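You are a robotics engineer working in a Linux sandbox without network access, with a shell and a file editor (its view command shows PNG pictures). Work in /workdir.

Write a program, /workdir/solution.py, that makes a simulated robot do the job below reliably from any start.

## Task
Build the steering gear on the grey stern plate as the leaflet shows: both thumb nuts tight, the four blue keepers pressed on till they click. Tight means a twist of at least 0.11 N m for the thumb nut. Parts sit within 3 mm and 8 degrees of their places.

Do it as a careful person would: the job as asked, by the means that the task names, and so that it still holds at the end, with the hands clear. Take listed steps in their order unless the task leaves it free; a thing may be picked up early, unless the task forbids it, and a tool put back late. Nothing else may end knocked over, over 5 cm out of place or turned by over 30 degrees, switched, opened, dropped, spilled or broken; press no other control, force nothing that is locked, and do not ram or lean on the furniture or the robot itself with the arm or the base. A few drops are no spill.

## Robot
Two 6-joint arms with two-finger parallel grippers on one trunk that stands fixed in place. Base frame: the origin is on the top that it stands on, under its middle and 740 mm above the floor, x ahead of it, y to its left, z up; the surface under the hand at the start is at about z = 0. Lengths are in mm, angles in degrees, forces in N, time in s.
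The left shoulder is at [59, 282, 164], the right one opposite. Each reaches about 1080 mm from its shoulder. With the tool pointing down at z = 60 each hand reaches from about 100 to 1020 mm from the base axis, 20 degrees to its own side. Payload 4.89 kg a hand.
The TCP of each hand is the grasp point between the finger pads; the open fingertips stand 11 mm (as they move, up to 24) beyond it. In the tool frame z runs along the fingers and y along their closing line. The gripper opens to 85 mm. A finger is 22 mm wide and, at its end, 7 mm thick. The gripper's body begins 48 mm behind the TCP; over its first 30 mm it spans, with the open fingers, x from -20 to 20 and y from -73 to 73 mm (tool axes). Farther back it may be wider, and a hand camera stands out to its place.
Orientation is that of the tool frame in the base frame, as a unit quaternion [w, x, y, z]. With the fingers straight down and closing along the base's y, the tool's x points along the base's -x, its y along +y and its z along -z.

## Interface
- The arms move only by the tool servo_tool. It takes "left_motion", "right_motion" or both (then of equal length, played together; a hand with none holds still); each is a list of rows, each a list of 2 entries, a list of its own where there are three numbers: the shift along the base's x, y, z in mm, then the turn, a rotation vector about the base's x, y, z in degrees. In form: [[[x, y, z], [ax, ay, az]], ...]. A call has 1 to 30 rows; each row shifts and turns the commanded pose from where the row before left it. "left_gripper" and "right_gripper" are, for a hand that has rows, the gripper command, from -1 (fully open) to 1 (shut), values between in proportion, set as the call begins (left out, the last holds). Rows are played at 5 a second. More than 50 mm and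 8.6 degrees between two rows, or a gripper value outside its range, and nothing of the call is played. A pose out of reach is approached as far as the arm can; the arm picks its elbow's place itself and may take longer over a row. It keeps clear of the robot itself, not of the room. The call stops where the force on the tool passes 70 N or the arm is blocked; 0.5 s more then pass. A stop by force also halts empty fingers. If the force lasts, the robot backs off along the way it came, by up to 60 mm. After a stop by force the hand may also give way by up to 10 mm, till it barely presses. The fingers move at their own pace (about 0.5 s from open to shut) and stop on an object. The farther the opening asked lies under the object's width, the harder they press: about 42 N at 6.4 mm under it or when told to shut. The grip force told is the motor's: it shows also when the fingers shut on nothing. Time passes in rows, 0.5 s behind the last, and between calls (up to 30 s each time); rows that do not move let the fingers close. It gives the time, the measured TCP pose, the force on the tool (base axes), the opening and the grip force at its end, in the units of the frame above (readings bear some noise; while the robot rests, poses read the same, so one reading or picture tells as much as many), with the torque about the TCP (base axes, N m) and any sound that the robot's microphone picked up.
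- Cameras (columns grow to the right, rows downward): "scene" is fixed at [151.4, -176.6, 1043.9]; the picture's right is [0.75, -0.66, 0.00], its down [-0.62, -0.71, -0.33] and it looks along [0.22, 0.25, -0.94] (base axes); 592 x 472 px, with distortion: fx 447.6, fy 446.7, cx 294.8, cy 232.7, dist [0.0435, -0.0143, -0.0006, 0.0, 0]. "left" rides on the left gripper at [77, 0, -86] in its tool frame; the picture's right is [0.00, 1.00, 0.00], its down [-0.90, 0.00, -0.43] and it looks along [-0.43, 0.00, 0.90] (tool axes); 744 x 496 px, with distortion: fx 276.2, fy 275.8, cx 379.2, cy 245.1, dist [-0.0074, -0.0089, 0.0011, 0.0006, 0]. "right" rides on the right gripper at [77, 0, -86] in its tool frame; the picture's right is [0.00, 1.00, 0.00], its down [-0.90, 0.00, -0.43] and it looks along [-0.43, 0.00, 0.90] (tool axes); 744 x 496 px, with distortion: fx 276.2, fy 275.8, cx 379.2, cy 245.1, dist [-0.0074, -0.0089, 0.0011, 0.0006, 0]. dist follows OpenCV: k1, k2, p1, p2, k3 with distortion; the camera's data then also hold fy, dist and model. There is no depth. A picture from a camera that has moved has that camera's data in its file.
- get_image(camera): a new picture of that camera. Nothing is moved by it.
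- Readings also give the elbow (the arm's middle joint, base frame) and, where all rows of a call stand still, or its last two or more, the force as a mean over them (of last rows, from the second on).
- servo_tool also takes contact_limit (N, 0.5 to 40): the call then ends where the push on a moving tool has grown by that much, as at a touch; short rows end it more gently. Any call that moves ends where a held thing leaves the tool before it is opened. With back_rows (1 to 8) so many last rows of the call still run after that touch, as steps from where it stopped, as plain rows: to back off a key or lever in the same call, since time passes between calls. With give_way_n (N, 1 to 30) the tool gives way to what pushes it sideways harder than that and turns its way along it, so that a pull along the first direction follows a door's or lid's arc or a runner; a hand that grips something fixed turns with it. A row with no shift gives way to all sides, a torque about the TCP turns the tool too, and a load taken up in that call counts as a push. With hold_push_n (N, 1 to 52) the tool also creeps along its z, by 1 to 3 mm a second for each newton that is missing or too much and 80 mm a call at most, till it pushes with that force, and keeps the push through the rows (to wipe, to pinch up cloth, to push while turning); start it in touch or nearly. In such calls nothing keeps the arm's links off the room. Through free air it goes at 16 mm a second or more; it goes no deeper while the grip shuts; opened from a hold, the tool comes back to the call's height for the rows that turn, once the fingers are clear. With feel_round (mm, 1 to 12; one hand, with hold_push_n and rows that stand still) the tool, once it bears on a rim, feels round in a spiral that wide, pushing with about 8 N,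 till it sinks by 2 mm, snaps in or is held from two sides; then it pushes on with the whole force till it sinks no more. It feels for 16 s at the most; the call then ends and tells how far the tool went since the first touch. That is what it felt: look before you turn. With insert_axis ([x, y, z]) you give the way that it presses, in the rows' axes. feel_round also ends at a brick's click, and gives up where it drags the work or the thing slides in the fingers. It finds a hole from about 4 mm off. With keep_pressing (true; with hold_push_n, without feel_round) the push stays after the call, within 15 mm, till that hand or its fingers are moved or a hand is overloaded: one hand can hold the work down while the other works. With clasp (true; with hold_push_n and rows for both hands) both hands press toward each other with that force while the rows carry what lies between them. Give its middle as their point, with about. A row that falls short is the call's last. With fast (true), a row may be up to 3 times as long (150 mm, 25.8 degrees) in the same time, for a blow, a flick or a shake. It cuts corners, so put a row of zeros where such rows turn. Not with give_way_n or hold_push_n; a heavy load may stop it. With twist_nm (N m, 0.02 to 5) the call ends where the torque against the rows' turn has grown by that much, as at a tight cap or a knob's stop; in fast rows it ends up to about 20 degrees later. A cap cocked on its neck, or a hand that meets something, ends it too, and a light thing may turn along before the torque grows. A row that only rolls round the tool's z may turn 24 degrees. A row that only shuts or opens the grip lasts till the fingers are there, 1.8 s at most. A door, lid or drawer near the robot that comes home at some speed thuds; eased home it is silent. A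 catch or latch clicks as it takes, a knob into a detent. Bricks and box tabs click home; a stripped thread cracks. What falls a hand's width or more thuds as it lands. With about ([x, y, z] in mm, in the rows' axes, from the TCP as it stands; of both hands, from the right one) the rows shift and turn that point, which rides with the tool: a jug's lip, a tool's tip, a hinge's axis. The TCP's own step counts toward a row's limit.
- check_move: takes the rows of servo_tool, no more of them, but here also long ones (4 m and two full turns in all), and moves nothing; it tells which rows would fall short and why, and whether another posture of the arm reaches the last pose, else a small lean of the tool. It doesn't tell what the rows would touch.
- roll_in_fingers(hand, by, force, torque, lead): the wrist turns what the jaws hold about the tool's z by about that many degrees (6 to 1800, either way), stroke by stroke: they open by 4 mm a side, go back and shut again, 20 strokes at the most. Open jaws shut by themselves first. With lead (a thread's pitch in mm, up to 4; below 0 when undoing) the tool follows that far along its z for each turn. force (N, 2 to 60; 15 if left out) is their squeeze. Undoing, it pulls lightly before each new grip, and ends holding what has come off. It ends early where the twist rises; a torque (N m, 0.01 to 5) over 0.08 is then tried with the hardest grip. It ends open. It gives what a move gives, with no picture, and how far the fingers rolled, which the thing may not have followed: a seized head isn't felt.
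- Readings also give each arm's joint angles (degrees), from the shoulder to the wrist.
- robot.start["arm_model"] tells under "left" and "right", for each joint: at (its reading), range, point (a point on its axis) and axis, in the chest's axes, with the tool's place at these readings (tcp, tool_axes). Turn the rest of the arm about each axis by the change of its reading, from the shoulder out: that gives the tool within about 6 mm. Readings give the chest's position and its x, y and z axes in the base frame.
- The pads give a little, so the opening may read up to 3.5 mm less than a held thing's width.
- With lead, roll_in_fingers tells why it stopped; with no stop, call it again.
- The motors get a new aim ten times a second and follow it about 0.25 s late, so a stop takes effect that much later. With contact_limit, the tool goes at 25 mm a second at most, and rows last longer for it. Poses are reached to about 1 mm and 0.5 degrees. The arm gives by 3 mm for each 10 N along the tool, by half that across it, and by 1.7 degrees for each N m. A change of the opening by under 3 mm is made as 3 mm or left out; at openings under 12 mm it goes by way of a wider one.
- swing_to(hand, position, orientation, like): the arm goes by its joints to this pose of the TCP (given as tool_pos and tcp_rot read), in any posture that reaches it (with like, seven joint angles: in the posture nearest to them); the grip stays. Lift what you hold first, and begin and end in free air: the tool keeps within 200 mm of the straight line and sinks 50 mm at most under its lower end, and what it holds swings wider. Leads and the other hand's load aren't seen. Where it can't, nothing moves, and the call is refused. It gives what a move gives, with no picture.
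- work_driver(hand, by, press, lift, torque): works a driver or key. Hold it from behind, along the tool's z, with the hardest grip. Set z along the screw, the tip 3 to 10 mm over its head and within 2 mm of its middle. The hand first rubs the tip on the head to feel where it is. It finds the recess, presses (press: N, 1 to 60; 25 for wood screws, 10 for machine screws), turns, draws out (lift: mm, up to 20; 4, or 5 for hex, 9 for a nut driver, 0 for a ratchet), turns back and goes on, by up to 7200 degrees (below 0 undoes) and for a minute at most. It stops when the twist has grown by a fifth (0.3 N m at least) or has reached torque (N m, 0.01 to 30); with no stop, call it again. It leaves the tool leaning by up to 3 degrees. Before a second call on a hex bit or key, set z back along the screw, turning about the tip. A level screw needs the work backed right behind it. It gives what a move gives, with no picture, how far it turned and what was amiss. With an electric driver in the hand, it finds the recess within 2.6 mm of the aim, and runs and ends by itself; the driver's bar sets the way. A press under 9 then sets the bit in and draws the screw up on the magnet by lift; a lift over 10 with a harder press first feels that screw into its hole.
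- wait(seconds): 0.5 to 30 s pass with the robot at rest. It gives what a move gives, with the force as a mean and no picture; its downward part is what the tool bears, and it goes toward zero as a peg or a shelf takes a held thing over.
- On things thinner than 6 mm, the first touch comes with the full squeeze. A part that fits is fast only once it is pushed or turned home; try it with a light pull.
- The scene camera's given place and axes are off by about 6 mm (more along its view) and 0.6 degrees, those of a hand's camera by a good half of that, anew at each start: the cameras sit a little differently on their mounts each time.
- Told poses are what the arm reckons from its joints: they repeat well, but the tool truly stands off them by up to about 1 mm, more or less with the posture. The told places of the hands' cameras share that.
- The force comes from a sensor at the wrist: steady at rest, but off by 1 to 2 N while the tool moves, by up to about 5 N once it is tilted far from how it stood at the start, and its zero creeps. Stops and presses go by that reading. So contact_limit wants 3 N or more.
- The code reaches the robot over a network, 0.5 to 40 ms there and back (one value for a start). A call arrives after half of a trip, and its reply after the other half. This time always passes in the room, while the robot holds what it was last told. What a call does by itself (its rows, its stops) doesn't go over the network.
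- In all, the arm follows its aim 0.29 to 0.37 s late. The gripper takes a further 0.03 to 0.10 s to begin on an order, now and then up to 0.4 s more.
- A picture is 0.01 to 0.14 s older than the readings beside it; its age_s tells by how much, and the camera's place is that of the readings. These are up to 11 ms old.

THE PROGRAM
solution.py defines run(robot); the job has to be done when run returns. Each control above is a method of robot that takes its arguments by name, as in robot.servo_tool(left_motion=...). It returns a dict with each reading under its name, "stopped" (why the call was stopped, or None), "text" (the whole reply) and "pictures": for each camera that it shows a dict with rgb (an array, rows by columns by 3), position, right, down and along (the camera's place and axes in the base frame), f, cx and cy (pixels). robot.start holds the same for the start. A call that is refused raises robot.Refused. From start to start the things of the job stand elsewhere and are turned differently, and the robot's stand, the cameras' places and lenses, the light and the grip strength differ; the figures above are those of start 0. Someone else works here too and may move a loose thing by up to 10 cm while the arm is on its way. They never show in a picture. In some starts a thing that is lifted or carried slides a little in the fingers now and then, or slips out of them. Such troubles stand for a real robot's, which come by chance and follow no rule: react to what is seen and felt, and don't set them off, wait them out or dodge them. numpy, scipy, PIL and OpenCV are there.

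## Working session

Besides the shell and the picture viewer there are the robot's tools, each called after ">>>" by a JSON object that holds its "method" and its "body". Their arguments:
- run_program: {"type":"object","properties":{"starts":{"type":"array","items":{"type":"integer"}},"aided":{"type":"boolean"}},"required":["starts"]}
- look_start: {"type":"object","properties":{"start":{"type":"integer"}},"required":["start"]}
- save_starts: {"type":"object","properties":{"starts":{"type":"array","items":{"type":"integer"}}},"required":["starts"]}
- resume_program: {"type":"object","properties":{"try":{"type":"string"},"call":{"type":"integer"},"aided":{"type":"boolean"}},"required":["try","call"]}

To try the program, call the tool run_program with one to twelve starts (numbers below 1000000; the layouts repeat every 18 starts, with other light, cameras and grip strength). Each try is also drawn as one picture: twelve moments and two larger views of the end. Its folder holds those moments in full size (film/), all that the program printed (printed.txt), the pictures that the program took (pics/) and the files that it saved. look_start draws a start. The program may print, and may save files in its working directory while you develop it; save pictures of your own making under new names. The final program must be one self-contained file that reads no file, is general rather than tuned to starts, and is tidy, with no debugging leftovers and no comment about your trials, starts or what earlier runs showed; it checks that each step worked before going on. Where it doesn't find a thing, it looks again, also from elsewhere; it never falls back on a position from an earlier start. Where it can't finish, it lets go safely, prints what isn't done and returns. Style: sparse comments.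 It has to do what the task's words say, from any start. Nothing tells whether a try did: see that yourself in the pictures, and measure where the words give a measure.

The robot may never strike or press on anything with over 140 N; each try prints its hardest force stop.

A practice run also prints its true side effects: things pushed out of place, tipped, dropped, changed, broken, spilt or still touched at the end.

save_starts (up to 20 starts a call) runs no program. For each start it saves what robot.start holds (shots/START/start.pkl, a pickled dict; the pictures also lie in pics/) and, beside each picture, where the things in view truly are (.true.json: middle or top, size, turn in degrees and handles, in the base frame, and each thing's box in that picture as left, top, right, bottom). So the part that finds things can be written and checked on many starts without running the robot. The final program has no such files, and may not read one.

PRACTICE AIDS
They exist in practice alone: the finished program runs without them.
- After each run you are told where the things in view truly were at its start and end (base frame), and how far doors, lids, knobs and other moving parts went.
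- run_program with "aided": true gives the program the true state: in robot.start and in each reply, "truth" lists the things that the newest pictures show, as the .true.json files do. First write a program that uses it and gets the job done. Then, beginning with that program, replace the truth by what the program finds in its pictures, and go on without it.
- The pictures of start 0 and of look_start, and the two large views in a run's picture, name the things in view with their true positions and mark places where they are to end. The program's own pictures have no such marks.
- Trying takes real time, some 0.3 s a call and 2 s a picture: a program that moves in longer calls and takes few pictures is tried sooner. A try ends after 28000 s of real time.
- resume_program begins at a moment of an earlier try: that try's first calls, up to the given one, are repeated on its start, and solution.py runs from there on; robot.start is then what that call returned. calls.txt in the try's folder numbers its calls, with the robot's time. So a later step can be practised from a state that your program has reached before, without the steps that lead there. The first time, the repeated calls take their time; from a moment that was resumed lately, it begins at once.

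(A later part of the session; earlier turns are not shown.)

View /workdir/v/sc0.png

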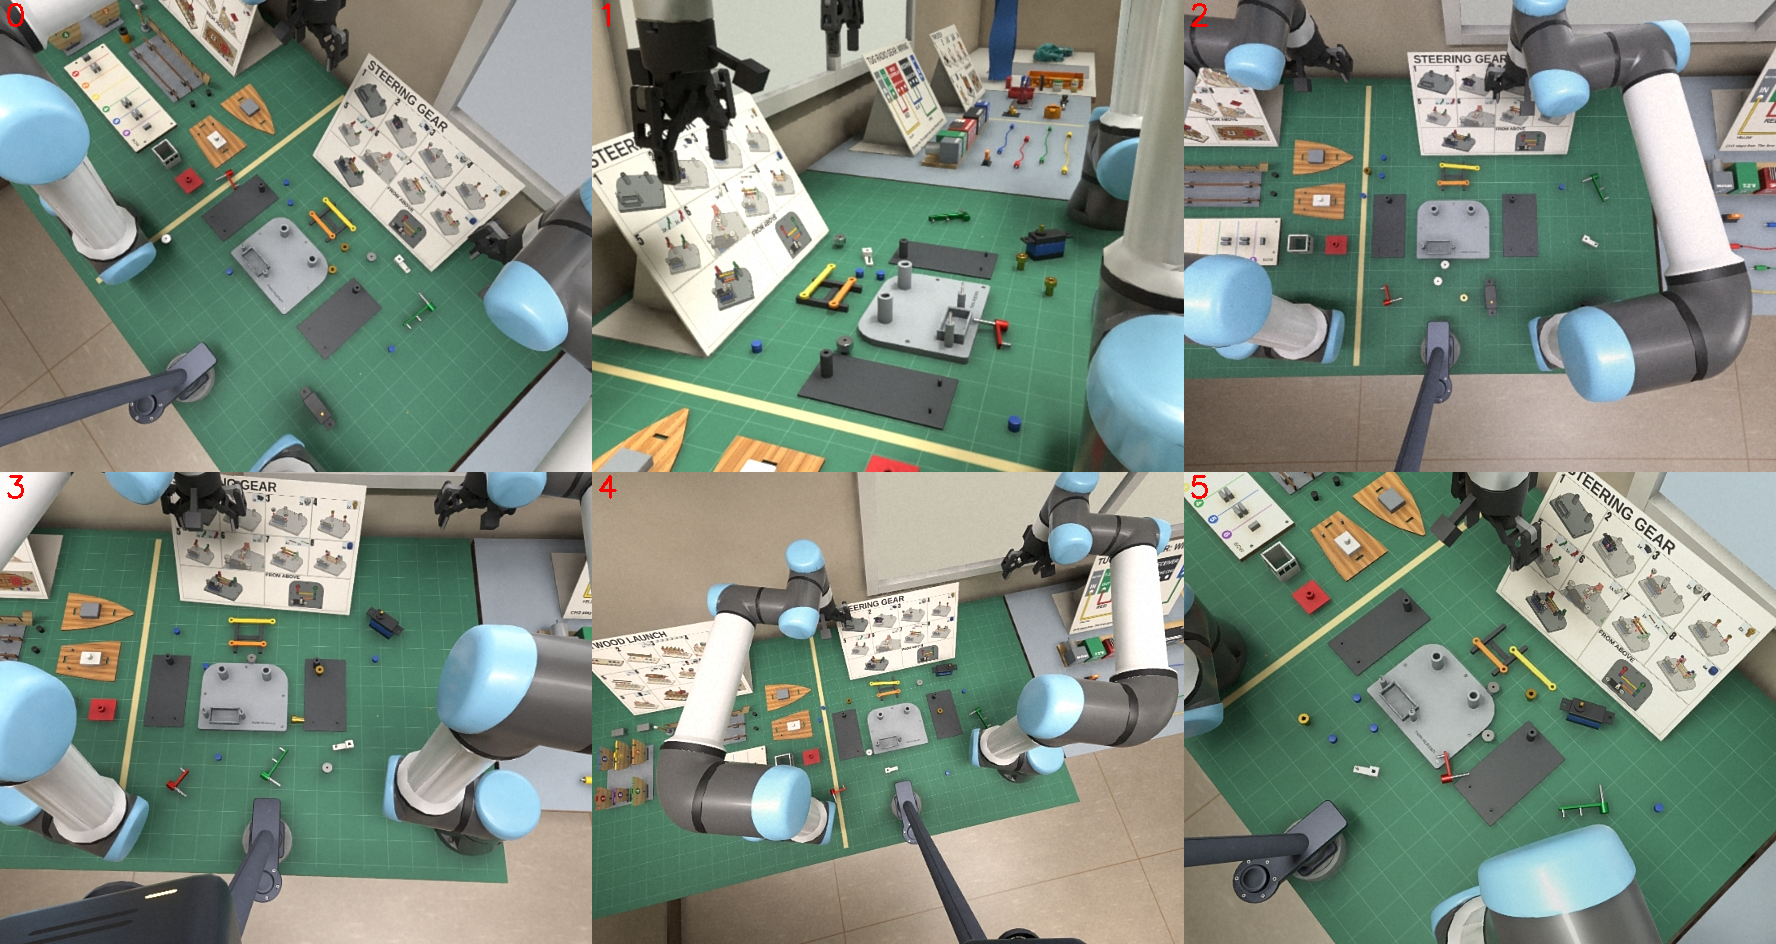

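View /workdir/v/sc1.png

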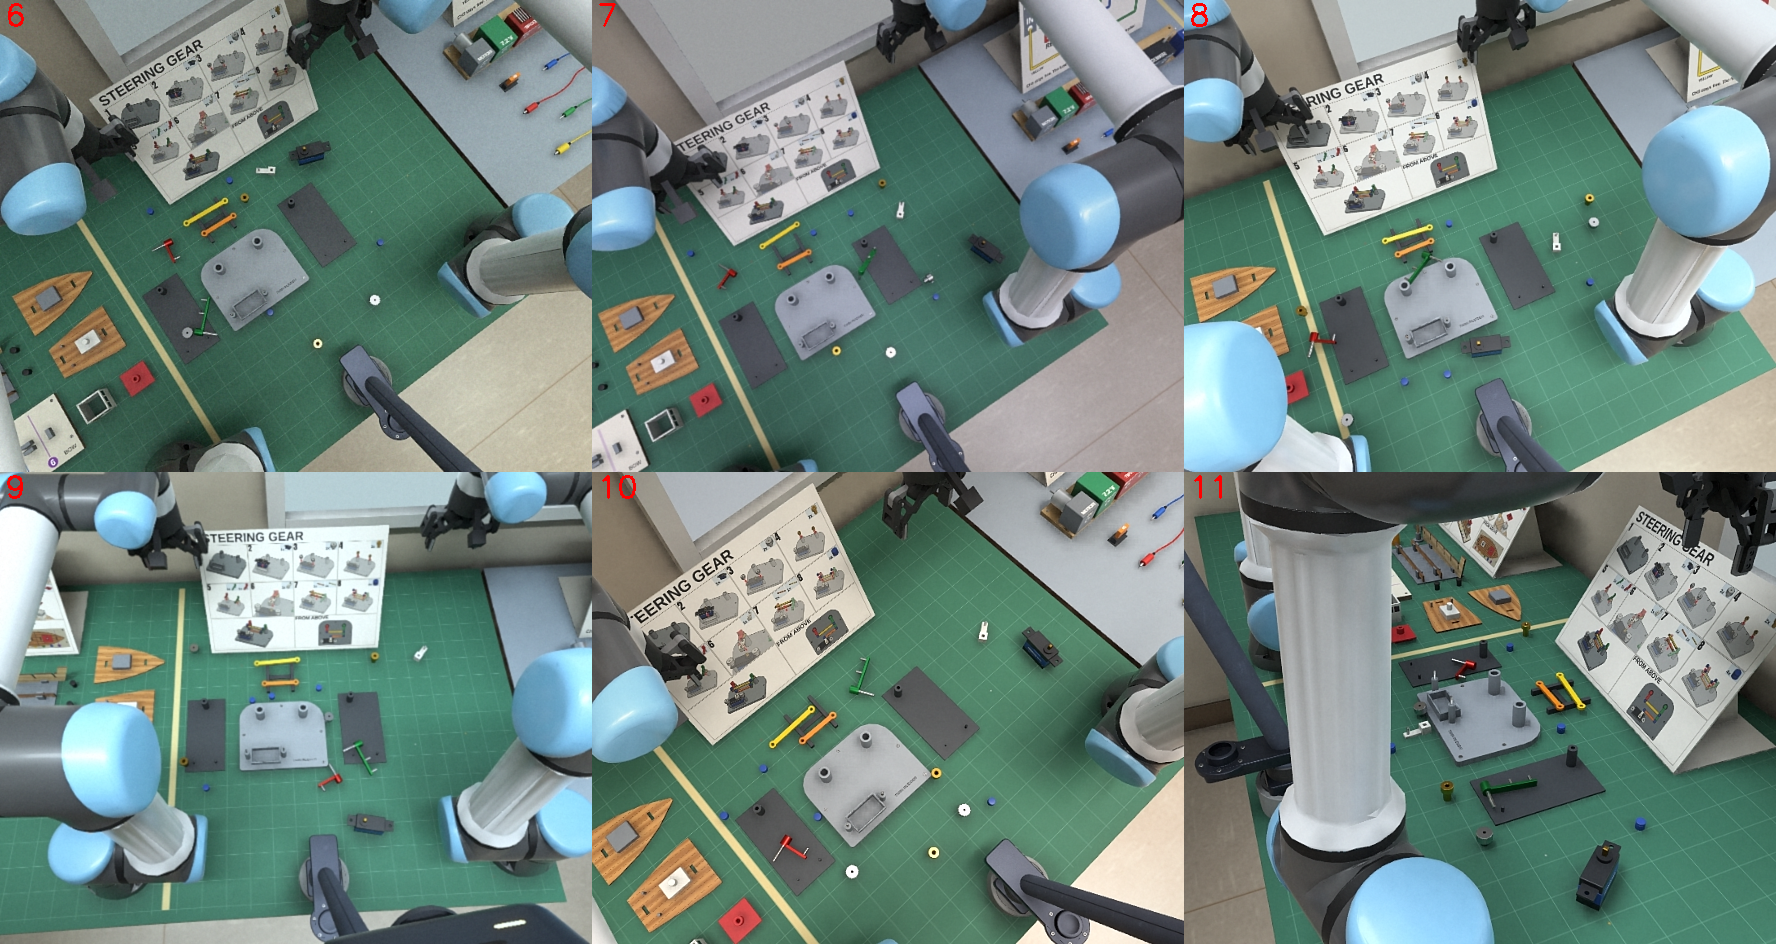

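View /workdir/v/sc2.png

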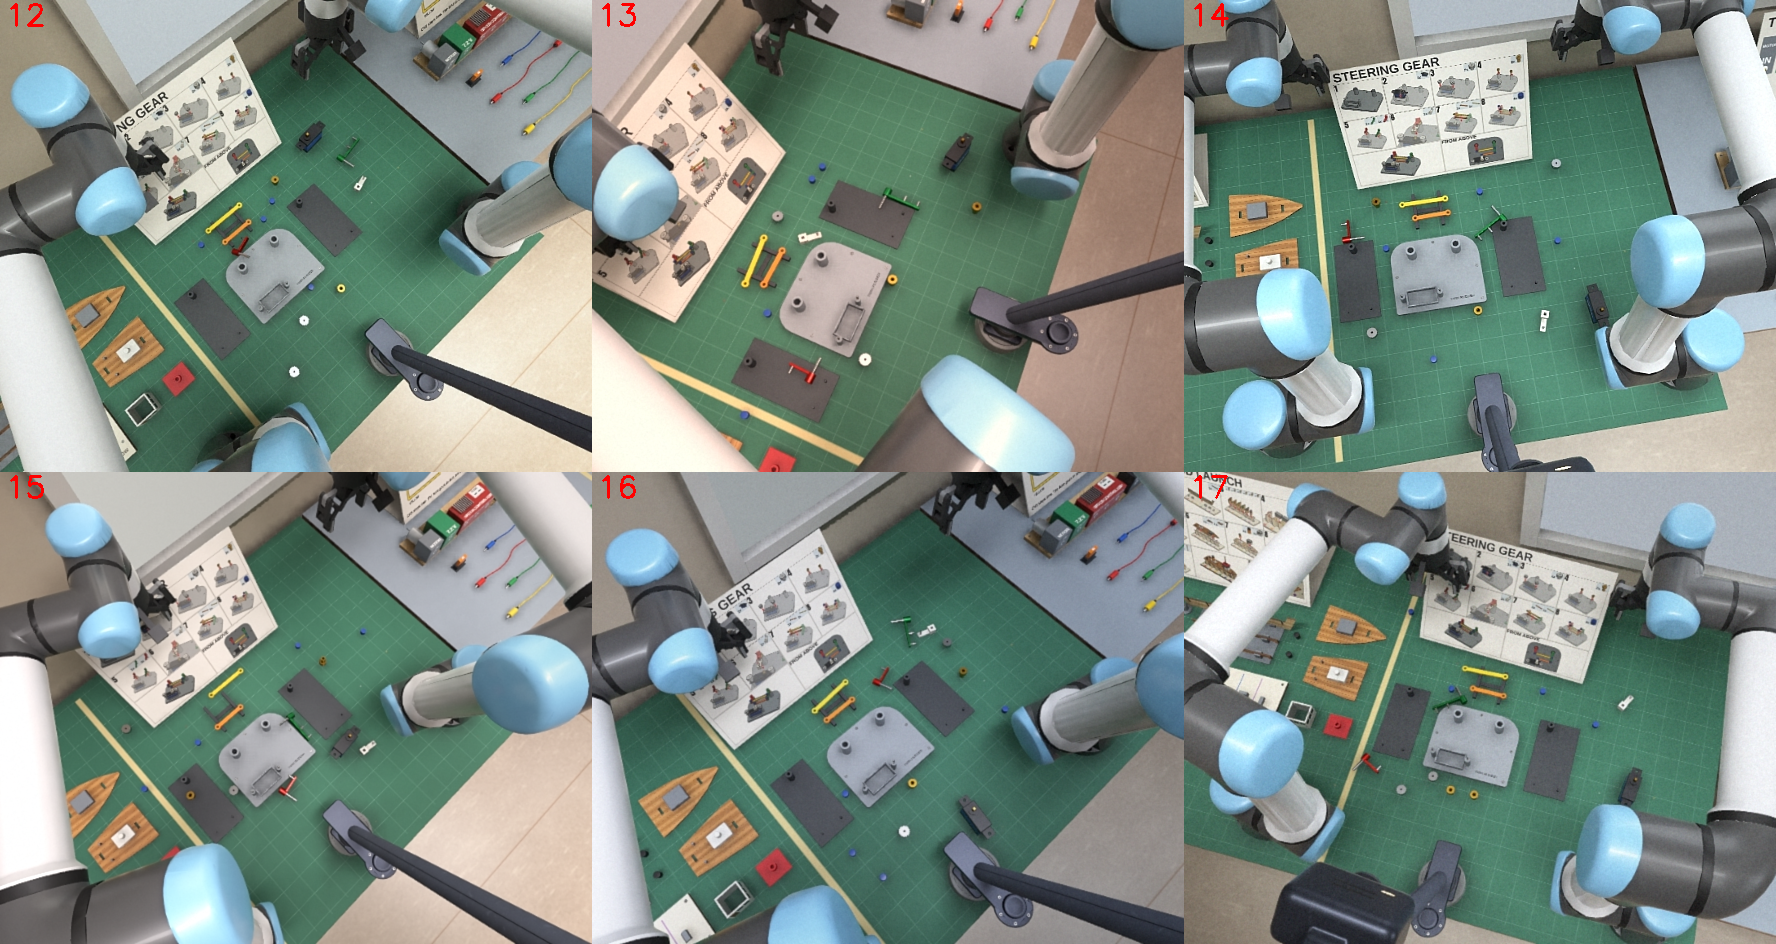

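```bash
cd /workdir; cat > lib0.py <<'E'
import numpy as np, cv2, pickle
from scipy.spatial.transform import Rotation as Rot

def rot(axis, deg):
    a=np.asarray(axis,float); return Rot.from_rotvec(a/np.linalg.norm(a)*np.radians(deg)).as_matrix()
X,Y,Z=np.eye(3)
DOWN=np.diag([-1.,1,-1])
def down(yaw): return rot(Z,yaw)@DOWN
class Arm:
    def __init__(s,robot,side):
        s.r=robot; s.side=side; s.read(robot.start); s.p=s.mp.copy(); s.R=s.mR.copy()
    def read(s,o):
        s.o=o; s.mp=np.array(o[s.side+'_tool_pos'],float); q=o[s.side+'_tcp_rot']
        s.mR=Rot.from_quat([q[1],q[2],q[3],q[0]]).as_matrix()
    def rows(s,p,R,step=45,turn=8):
        d=np.asarray(p,float)-s.p; rv=np.degrees(Rot.from_matrix(R@s.R.T).as_rotvec())
        n=int(max(1,np.ceil(np.linalg.norm(d)/step),np.ceil(np.linalg.norm(rv)/turn)))
        return [[(d/n).tolist(),(rv/n).tolist()]]*n
    def go(s,p,R=None,step=45,turn=8,grip=None,**kw):
        R=s.R if R is None else R
        rows=s.rows(p,R,step,turn)
        if grip is not None: kw[s.side+'_gripper']=grip
        for i in range(0,len(rows),30):
            o=s.r.servo_tool(**{s.side+'_motion':rows[i:i+30]},**kw); s.read(o)
            if o['stopped']: 
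                print('stopped',o['stopped']); s.p=s.mp.copy(); s.R=s.mR.copy(); return o
        s.p=np.array(p,float); s.R=R
        return o
    def pic(s,name=None):
        o=s.r.get_image(camera=s.side); pic=o['pictures'][s.side]
        if name: pickle.dump(pic,open(name+'.pkl','wb'))
        return pic
E
cat lib0.py > solution.py; cat >> solution.py <<'E'
def run(robot):
    L=Arm(robot,'left'); Rr=Arm(robot,'right')
    Rr.go([450,-350,350])
    n=np.array([-0.81,0,0.587]); up=np.array([0.587,0,0.81]); c=np.array([667,31,133.])
    R=rot(Y,-54+8)@DOWN
    k=0
    L.go([450,200,330],R)
    for v in (55,-20,-100):
        for u in ((150,50,-50,-150) if v!=-20 else (-150,-50,50,150)):
            if v==-100 and abs(u)==150: continue
            if v==-100: u*=2
            t=c+up*v+Y*u
            cam=t+n*150
            p=cam-R@np.array([77,0,-86.])
            o=L.go(p,R); 
            if k==0: print(o['text'], o['pictures'].keys())
            print(k,L.mp,p); L.pic(f'leaf{k}'); k+=1
    L.go([450,200,330],down(0))
E
```

```text
(no output)
```

>>> {"method": "run_program", "body": {"starts": [0]}}

```text
start 0: the program ran to its end; ended at 20 s after 23 calls; force stops 0; side effects: none; picture: runs/003_start0/film.png
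truly, at the start (base frame, mm): steering servo middle [166.0, -225.0, 32.0], turned -92.0 degrees; rudder bush middle [454.0, -3.0, 14.0], turned 112.0 degrees; rudder bush middle [394.0, -25.0, 14.0], turned 23.0 degrees; red tiller middle [352.0, 324.0, 7.0], turned 81.0 degrees; green tiller middle [476.0, -219.0, 7.0], turned 0.0 degrees; servo horn middle [534.0, -123.0, 10.0], turned 177.0 degrees; tie bar middle [505.0, 70.0, 14.0], turned -90.0 degrees; drag link middle [454.0, 76.0, 14.0], turned -91.0 degrees; thumb nut middle [145.0, 294.0, 11.0], turned -40.0 degrees; thumb nut middle [486.0, -61.0, 11.0], turned 154.0 degrees; link keeper middle [210.0, 134.0, 7.0], turned -88.0 degrees; link keeper middle [465.0, 224.0, 7.0], turned -77.0 degrees; link keeper middle [374.0, -244.0, 7.0], turned 174.0 degrees; link keeper middle [436.0, 175.0, 7.0], turned -3.0 degrees; leaflet middle [667.0, 31.0, 133.0], turned -89.0 degrees; fore deck middle [535.0, 441.0, 9.0], turned -90.0 degrees
truly, at the end (base frame, mm): steering servo middle [166.0, -225.0, 32.0], turned -92.0 degrees; rudder bush middle [454.0, -3.0, 14.0], turned 112.0 degrees; rudder bush middle [394.0, -25.0, 14.0], turned 23.0 degrees; red tiller middle [352.0, 324.0, 7.0], turned 81.0 degrees; green tiller middle [476.0, -219.0, 7.0], turned 0.0 degrees; servo horn middle [534.0, -123.0, 10.0], turned 177.0 degrees; tie bar middle [505.0, 70.0, 14.0], turned -90.0 degrees; drag link middle [454.0, 76.0, 14.0], turned -91.0 degrees; thumb nut middle [145.0, 294.0, 11.0], turned -40.0 degrees; thumb nut middle [486.0, -61.0, 11.0], turned 154.0 degrees; link keeper middle [210.0, 134.0, 7.0], turned -88.0 degrees; link keeper middle [465.0, 224.0, 7.0], turned -77.0 degrees; link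 keeper middle [374.0, -244.0, 7.0], turned 174.0 degrees; link keeper middle [436.0, 175.0, 7.0], turned -3.0 degrees; leaflet middle [667.0, 31.0, 133.0], turned -89.0 degrees; aft deck middle [405.0, 445.0, 16.0], turned -90.0 degrees
time_s: 5.0
left_tool_pos: [692.4, 180.7, 260.8]
left_tcp_rot: [0.39, 0.0, 0.921, 0.0]
left_force: [0.3, -0.7, -0.3]
left_torque: [0.06, -0.02, 0.16]
left_finger_gap: 85.3
left_grip_force: 0.1
left_joint angles: [12.5, 14.1, 0.0, 109.7, 168.9, 99.0, 8.8]
left_elbow: [159.1, 390.9, 575.9]
right_tool_pos: [450.2, -350.2, 349.6]
right_tcp_rot: [0.0, 0.0, 1.0, 0.001]
right_force: [0.1, 0.1, -0.1]
right_torque: [-0.02, 0.01, -0.01]
right_finger_gap: 85.3
right_grip_force: 0.0
right_joint angles: [-9.6, -16.2, 0.0, 103.3, 87.1, 89.9, -9.6]
right_elbow: [-56.1, -393.0, 572.1]
left joints allow a turn about the tool's z of: [180.0, -160.0]
chest position: [-0.0, 0.0, 163.9]
chest axes: [[1.0, -0.0001, 0.0], [0.0001, 1.0, 0.0], [0.0, 0.0, 1.0]] dict_keys([])
0 [692.4 180.7 260.8] [693.13691735 181.         261.24854477]
1 [692.7  80.6 260.8] [693.13691735  81.         261.24854477]
2 [692.8 -19.1 260.6] [693.13691735 -19.         261.24854477]
3 [ 692.9 -119.2  260.9] [ 693.13691735 -119.          261.24854477]
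4 [ 649.1 -118.8  200.5] [ 649.11191735 -119.          200.49854477]
5 [648.7 -19.  200.1] [649.11191735 -19.         200.49854477]
6 [648.7  81.6 200.5] [649.11191735  81.         200.49854477]
7 [648.1 180.7 200.5] [649.11191735 181.         200.49854477]
8 [601.6 130.6 135.4] [602.15191735 131.         135.69854477]
9 [601.3 -69.9 135.1] [602.15191735 -69.         135.69854477]
```

```bash
cd /workdir; ls runs/003_start0 runs/003_start0/pics; python3 -c "
import pickle,cv2,numpy as np
ims=[pickle.load(open(f'runs/003_start0/leaf{k}.pkl','rb'))['rgb'][...,::-1] for k in range(10)]
def c(k): return cv2.resize(cv2.rotate(ims[k][0:330,200:560],cv2.ROTATE_180),None,fx=2.4,fy=2.4,interpolation=cv2.INTER_CUBIC)
cv2.imwrite('v/a.png',np.vstack([np.hstack([c(0),c(1)]),np.hstack([c(2),c(3)])]))
cv2.imwrite('v/b.png',np.vstack([np.hstack([c(7),c(6)]),np.hstack([c(5),c(4)])]))
cv2.imwrite('v/c.png',np.hstack([c(8),c(9)]))
"
```

```text
runs/003_start0:
calls.txt
film
film.png
leaf0.pkl
leaf1.pkl
leaf2.pkl
leaf3.pkl
leaf4.pkl
leaf5.pkl
leaf6.pkl
leaf7.pkl
leaf8.pkl
leaf9.pkl
pics
printed.txt
solution.py

runs/003_start0/pics:
000_left.json
000_left.png
000_right.json
000_right.png
000_scene.json
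000_scene.png
005_left.json
005_left.png
007_left.json
007_left.png
009_left.json
009_left.png
011_left.json
011_left.png
014_left.json
014_left.png
016_left.json
016_left.png
018_left.json
018_left.png
020_left.json
020_left.png
023_left.json
023_left.png
025_left.json
025_left.png
```

View /workdir/v/a.png

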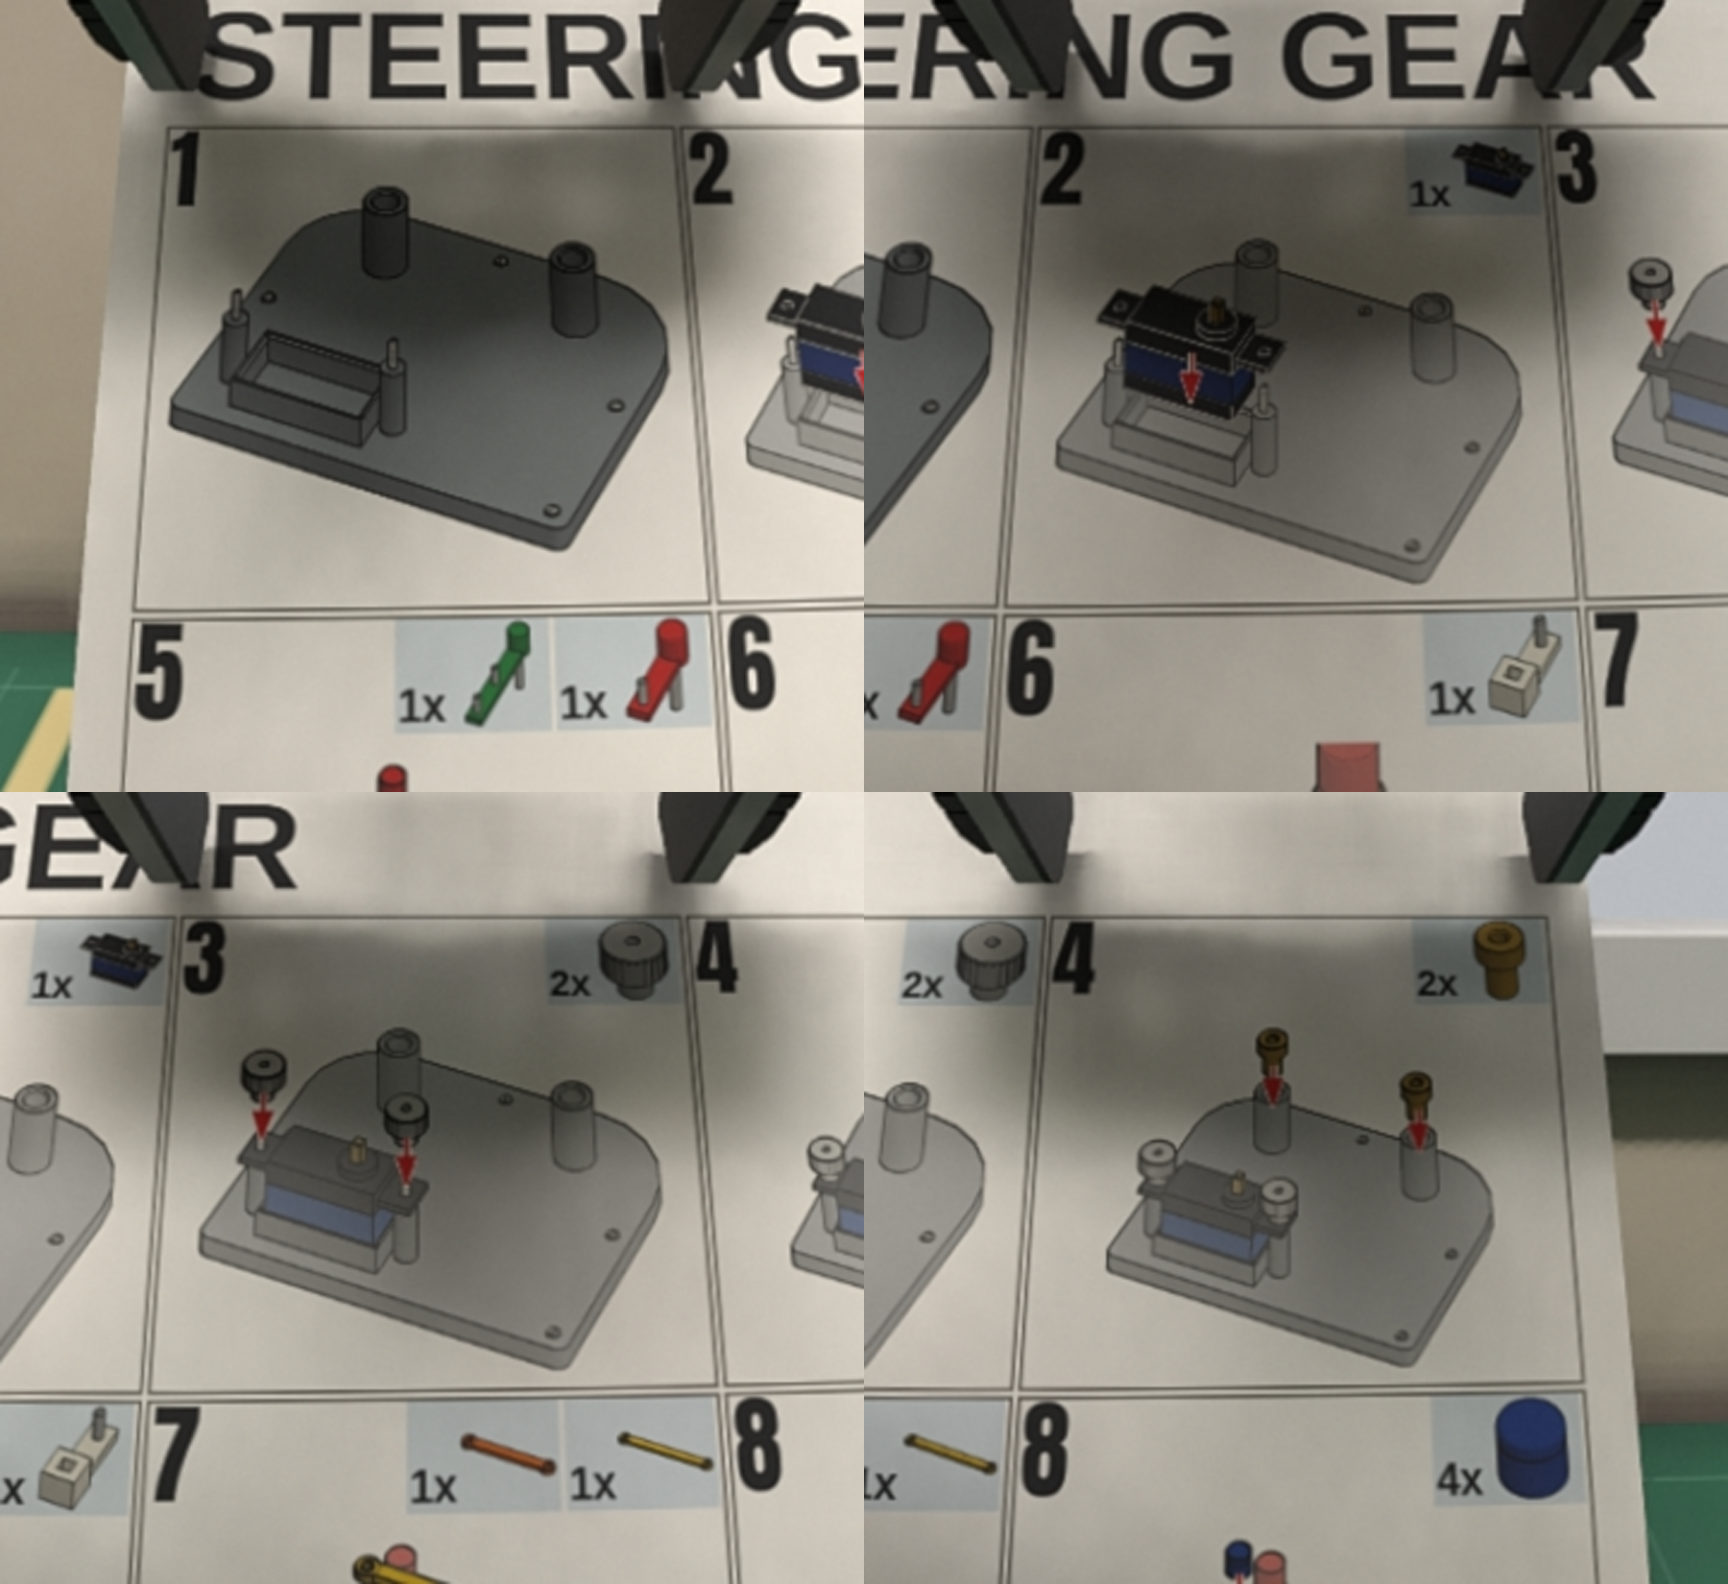

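View /workdir/v/b.png

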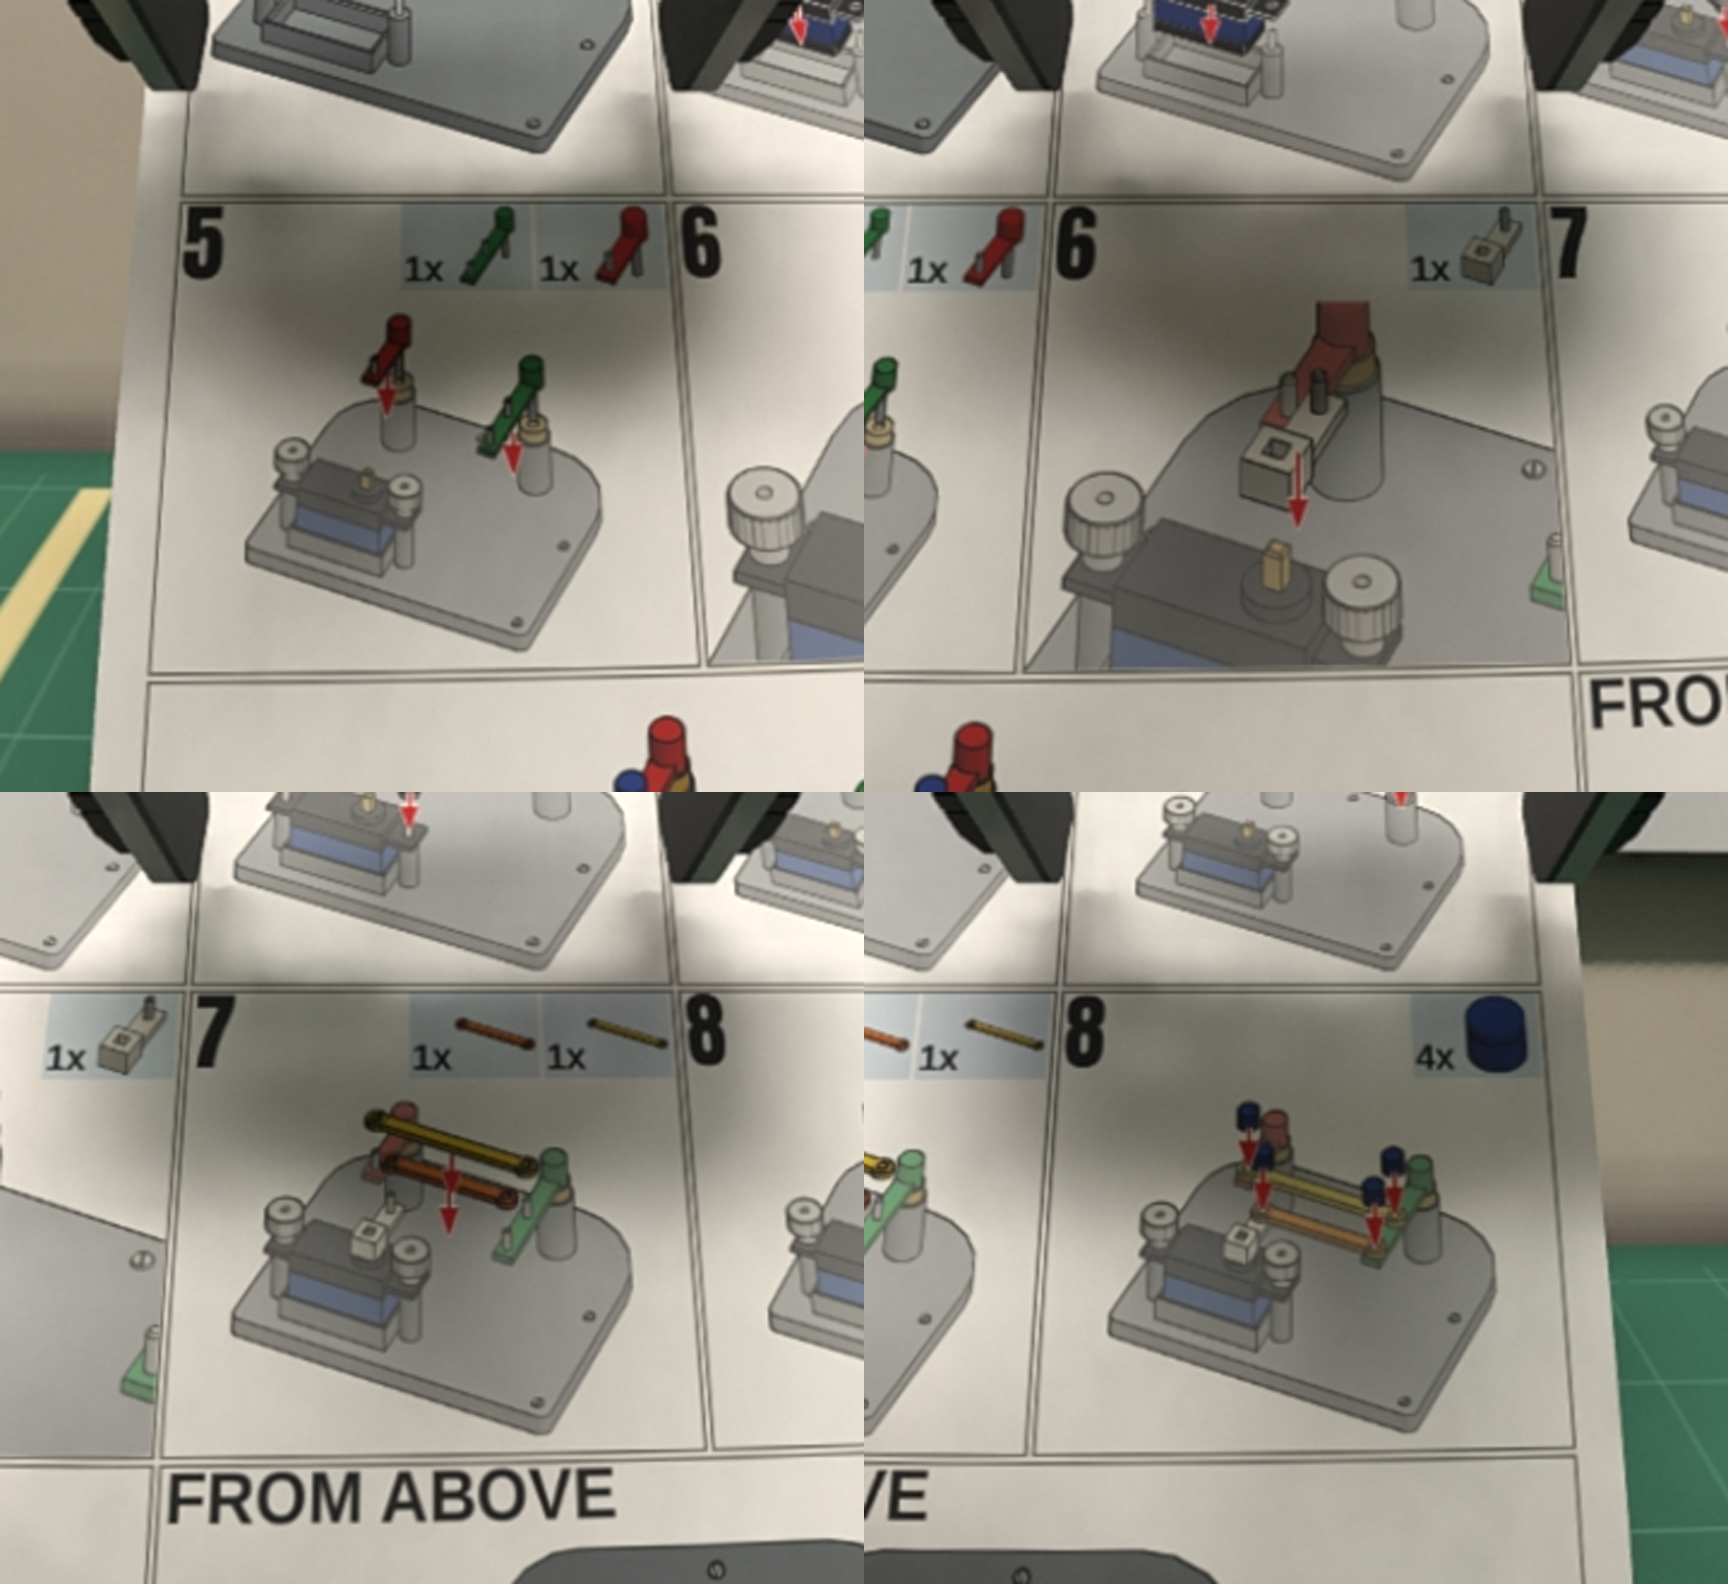

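View /workdir/v/c.png

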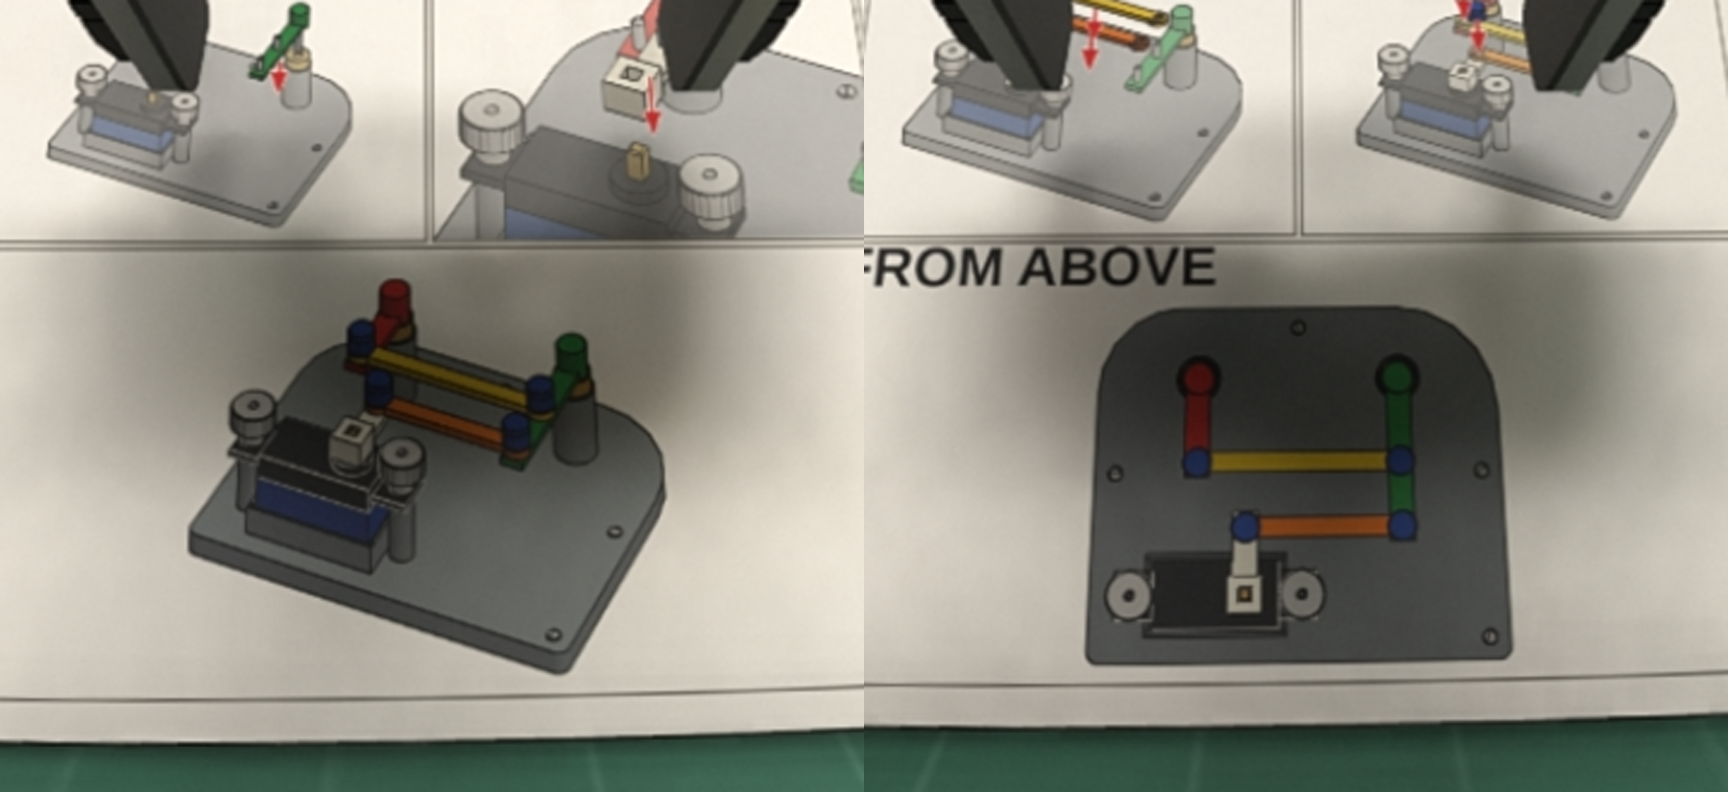

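```bash
cd /workdir
cat lib0.py > solution.py; cat >> solution.py <<'E'
def look(A,t,yaw,tilt,dist,name):
    # camera ray (parallel to tool z) hits t
    R=rot(Z,yaw)@rot(Y,-tilt)@DOWN
    d=R@np.array([-0.1,0,1]); d/=np.linalg.norm(d)
    cam=np.array(t,float)-d*dist
    p=cam-R@np.array([77,0,-86.])
    if p[2]<t[2]+25: print('low',name,p)
    A.go([A.p[0],A.p[1],max(A.p[2],130)]); A.go([p[0],p[1],max(p[2],130)],R); A.go(p,R); A.pic(name)
def run(robot):
    L=Arm(robot,'left'); Rr=Arm(robot,'right')
    Rr.go([450,-400,350])
    L.go([400,200,250])
    look(L,[300,70,20],0,0,200,'plate0')
    look(L,[250,110,40],0,0,135,'plate1')
    look(L,[360,70,40],0,0,135,'plate2')
    look(L,[250,110,40],90,30,130,'plate3')
    look(L,[250,110,40],0,40,130,'plate4')
    look(L,[360,70,40],-90,30,150,'plate5')
    look(L,[470,70,14],0,0,125,'links0')
    look(L,[470,70,14],-90,25,130,'links1')
    look(L,[352,324,7],0,0,118,'red0')
    look(L,[352,324,7],-90,30,110,'red1')
    look(L,[436,175,7],0,35,100,'keep1')
    look(L,[145,294,11],-90,0,120,'nut0')
    L.go([300,300,200]); L.go([400,400,300],down(0))
    look(Rr,[476,-219,7],0,0,118,'green0')
    look(Rr,[476,-219,7],90,30,110,'green1')
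    look(Rr,[534,-123,7],0,0,125,'horn0')
    look(Rr,[534,-123,7],90,35,110,'horn1')
    look(Rr,[486,-61,7],60,35,120,'nut1')
    look(Rr,[454,-3,14],90,35,120,'bush1')
    look(Rr,[166,-225,50],90,0,130,'servo0')
    look(Rr,[166,-225,40],90,35,130,'servo1')
    look(Rr,[166,-225,40],170,35,130,'servo2')
    Rr.go([300,-300,250])
E
cat > vz.py <<'E'
import pickle,cv2,numpy as np,sys
def load(f): return pickle.load(open(f,'rb'))
def proj(pic,P):
    P=np.asarray(P,float).reshape(-1,3)-pic['position']
    x=P@pic['right']/(P@pic['along']); y=P@pic['down']/(P@pic['along'])
    k1,k2,p1,p2,k3=pic['dist']; r=x*x+y*y; g=1+r*(k1+r*(k2+r*k3))
    return np.c_[pic['cx']+pic['f']*(x*g+2*p1*x*y+p2*(r+2*x*x)),pic['cy']+pic['fy']*(y*g+p1*(r+2*y*y)+2*p2*x*y)]
def crop(pic,t,half,size=600,label=None,gam=0.75):
    u=proj(pic,t)[0]; d=np.dot(np.array(t)-pic['position'],pic['along']); h=half*pic['f']/d; s=size/(2*h)
    M=np.array([[s,0,size/2-u[0]*s],[0,s,size/2-u[1]*s]])
    im=cv2.warpAffine(pic['rgb'][...,::-1],M,(size,size),flags=cv2.INTER_CUBIC)
    im=(255*(im/255.)**gam).astype(np.uint8)
    if label: cv2.putText(im,label,(5,20),0,0.6,(0,0,255),2)
    return im,M
def sheet(ims,n,f):
    ims=list(ims)
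    while len(ims)%n: ims.append(np.zeros_like(ims[0]))
    cv2.imwrite(f,np.vstack([np.hstack(ims[i:i+n]) for i in range(0,len(ims),n)]))
E
```

```text
(no output)
```

>>> {"method": "run_program", "body": {"starts": [0]}}

```text
start 0: the program ran to its end; ended at 99 s after 89 calls; force stops 0; side effects: none; picture: runs/004_start0/film.png
truly, at the start (base frame, mm): steering servo middle [166.0, -225.0, 32.0], turned -92.0 degrees; rudder bush middle [454.0, -3.0, 14.0], turned 112.0 degrees; rudder bush middle [394.0, -25.0, 14.0], turned 23.0 degrees; red tiller middle [352.0, 324.0, 7.0], turned 81.0 degrees; green tiller middle [476.0, -219.0, 7.0], turned 0.0 degrees; servo horn middle [534.0, -123.0, 10.0], turned 177.0 degrees; tie bar middle [505.0, 70.0, 14.0], turned -90.0 degrees; drag link middle [454.0, 76.0, 14.0], turned -91.0 degrees; thumb nut middle [145.0, 294.0, 11.0], turned -40.0 degrees; thumb nut middle [486.0, -61.0, 11.0], turned 154.0 degrees; link keeper middle [210.0, 134.0, 7.0], turned -88.0 degrees; link keeper middle [465.0, 224.0, 7.0], turned -77.0 degrees; link keeper middle [374.0, -244.0, 7.0], turned 174.0 degrees; link keeper middle [436.0, 175.0, 7.0], turned -3.0 degrees; leaflet middle [667.0, 31.0, 133.0], turned -89.0 degrees; fore deck middle [535.0, 441.0, 9.0], turned -90.0 degrees
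truly, at the end (base frame, mm): steering servo middle [166.0, -225.0, 32.0], turned -92.0 degrees; rudder bush middle [454.0, -3.0, 14.0], turned 112.0 degrees; rudder bush middle [394.0, -25.0, 14.0], turned 23.0 degrees; red tiller middle [352.0, 324.0, 7.0], turned 81.0 degrees; green tiller middle [476.0, -219.0, 7.0], turned 0.0 degrees; servo horn middle [534.0, -123.0, 10.0], turned 177.0 degrees; tie bar middle [505.0, 70.0, 14.0], turned -90.0 degrees; drag link middle [454.0, 76.0, 14.0], turned -91.0 degrees; thumb nut middle [145.0, 294.0, 11.0], turned -40.0 degrees; thumb nut middle [486.0, -61.0, 11.0], turned 154.0 degrees; link keeper middle [210.0, 134.0, 7.0], turned -88.0 degrees; link keeper middle [465.0, 224.0, 7.0], turned -77.0 degrees; link keeper middle [374.0, -244.0, 7.0], turned 174.0 degrees; link keeper middle [436.0, 175.0, 7.0], turned -3.0 degrees; wheelhouse roof middle [280.0, 390.0, 12.0], turned -90.0 degrees; wheelhouse middle [280.0, 480.0, 22.0], turned -90.0 degrees
```

```bash
cd /workdir; python3 -c "
from vz import *
D='runs/004_start0/'
S=[('plate0',[300,70,20],120),('plate1',[250,110,40],70),('plate2',[360,70,40],70),('plate3',[250,110,40],70),('plate4',[250,110,40],70),('plate5',[360,70,40],80)]
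sheet([crop(load(D+n+'.pkl'),t,h,label=n)[0] for n,t,h in S],3,'v/a.png')
S=[('links0',[480,70,14],70),('links1',[480,70,14],70),('red0',[352,324,7],45),('red1',[352,324,7],45),('keep1',[436,175,7],20),('nut0',[145,294,11],25),('green0',[476,-219,7],55),('green1',[476,-219,7],55),('horn0',[534,-123,7],35),('horn1',[534,-123,7],35),('nut1',[486,-61,11],25),('bush1',[454,-3,14],25),('servo0',[166,-225,50],60),('servo1',[166,-225,40],60),('servo2',[166,-225,40],60)]
sheet([crop(load(D+n+'.pkl'),t,h,400,label=n)[0] for n,t,h in S],5,'v/b.png')
"
```

```text
(no output)
```

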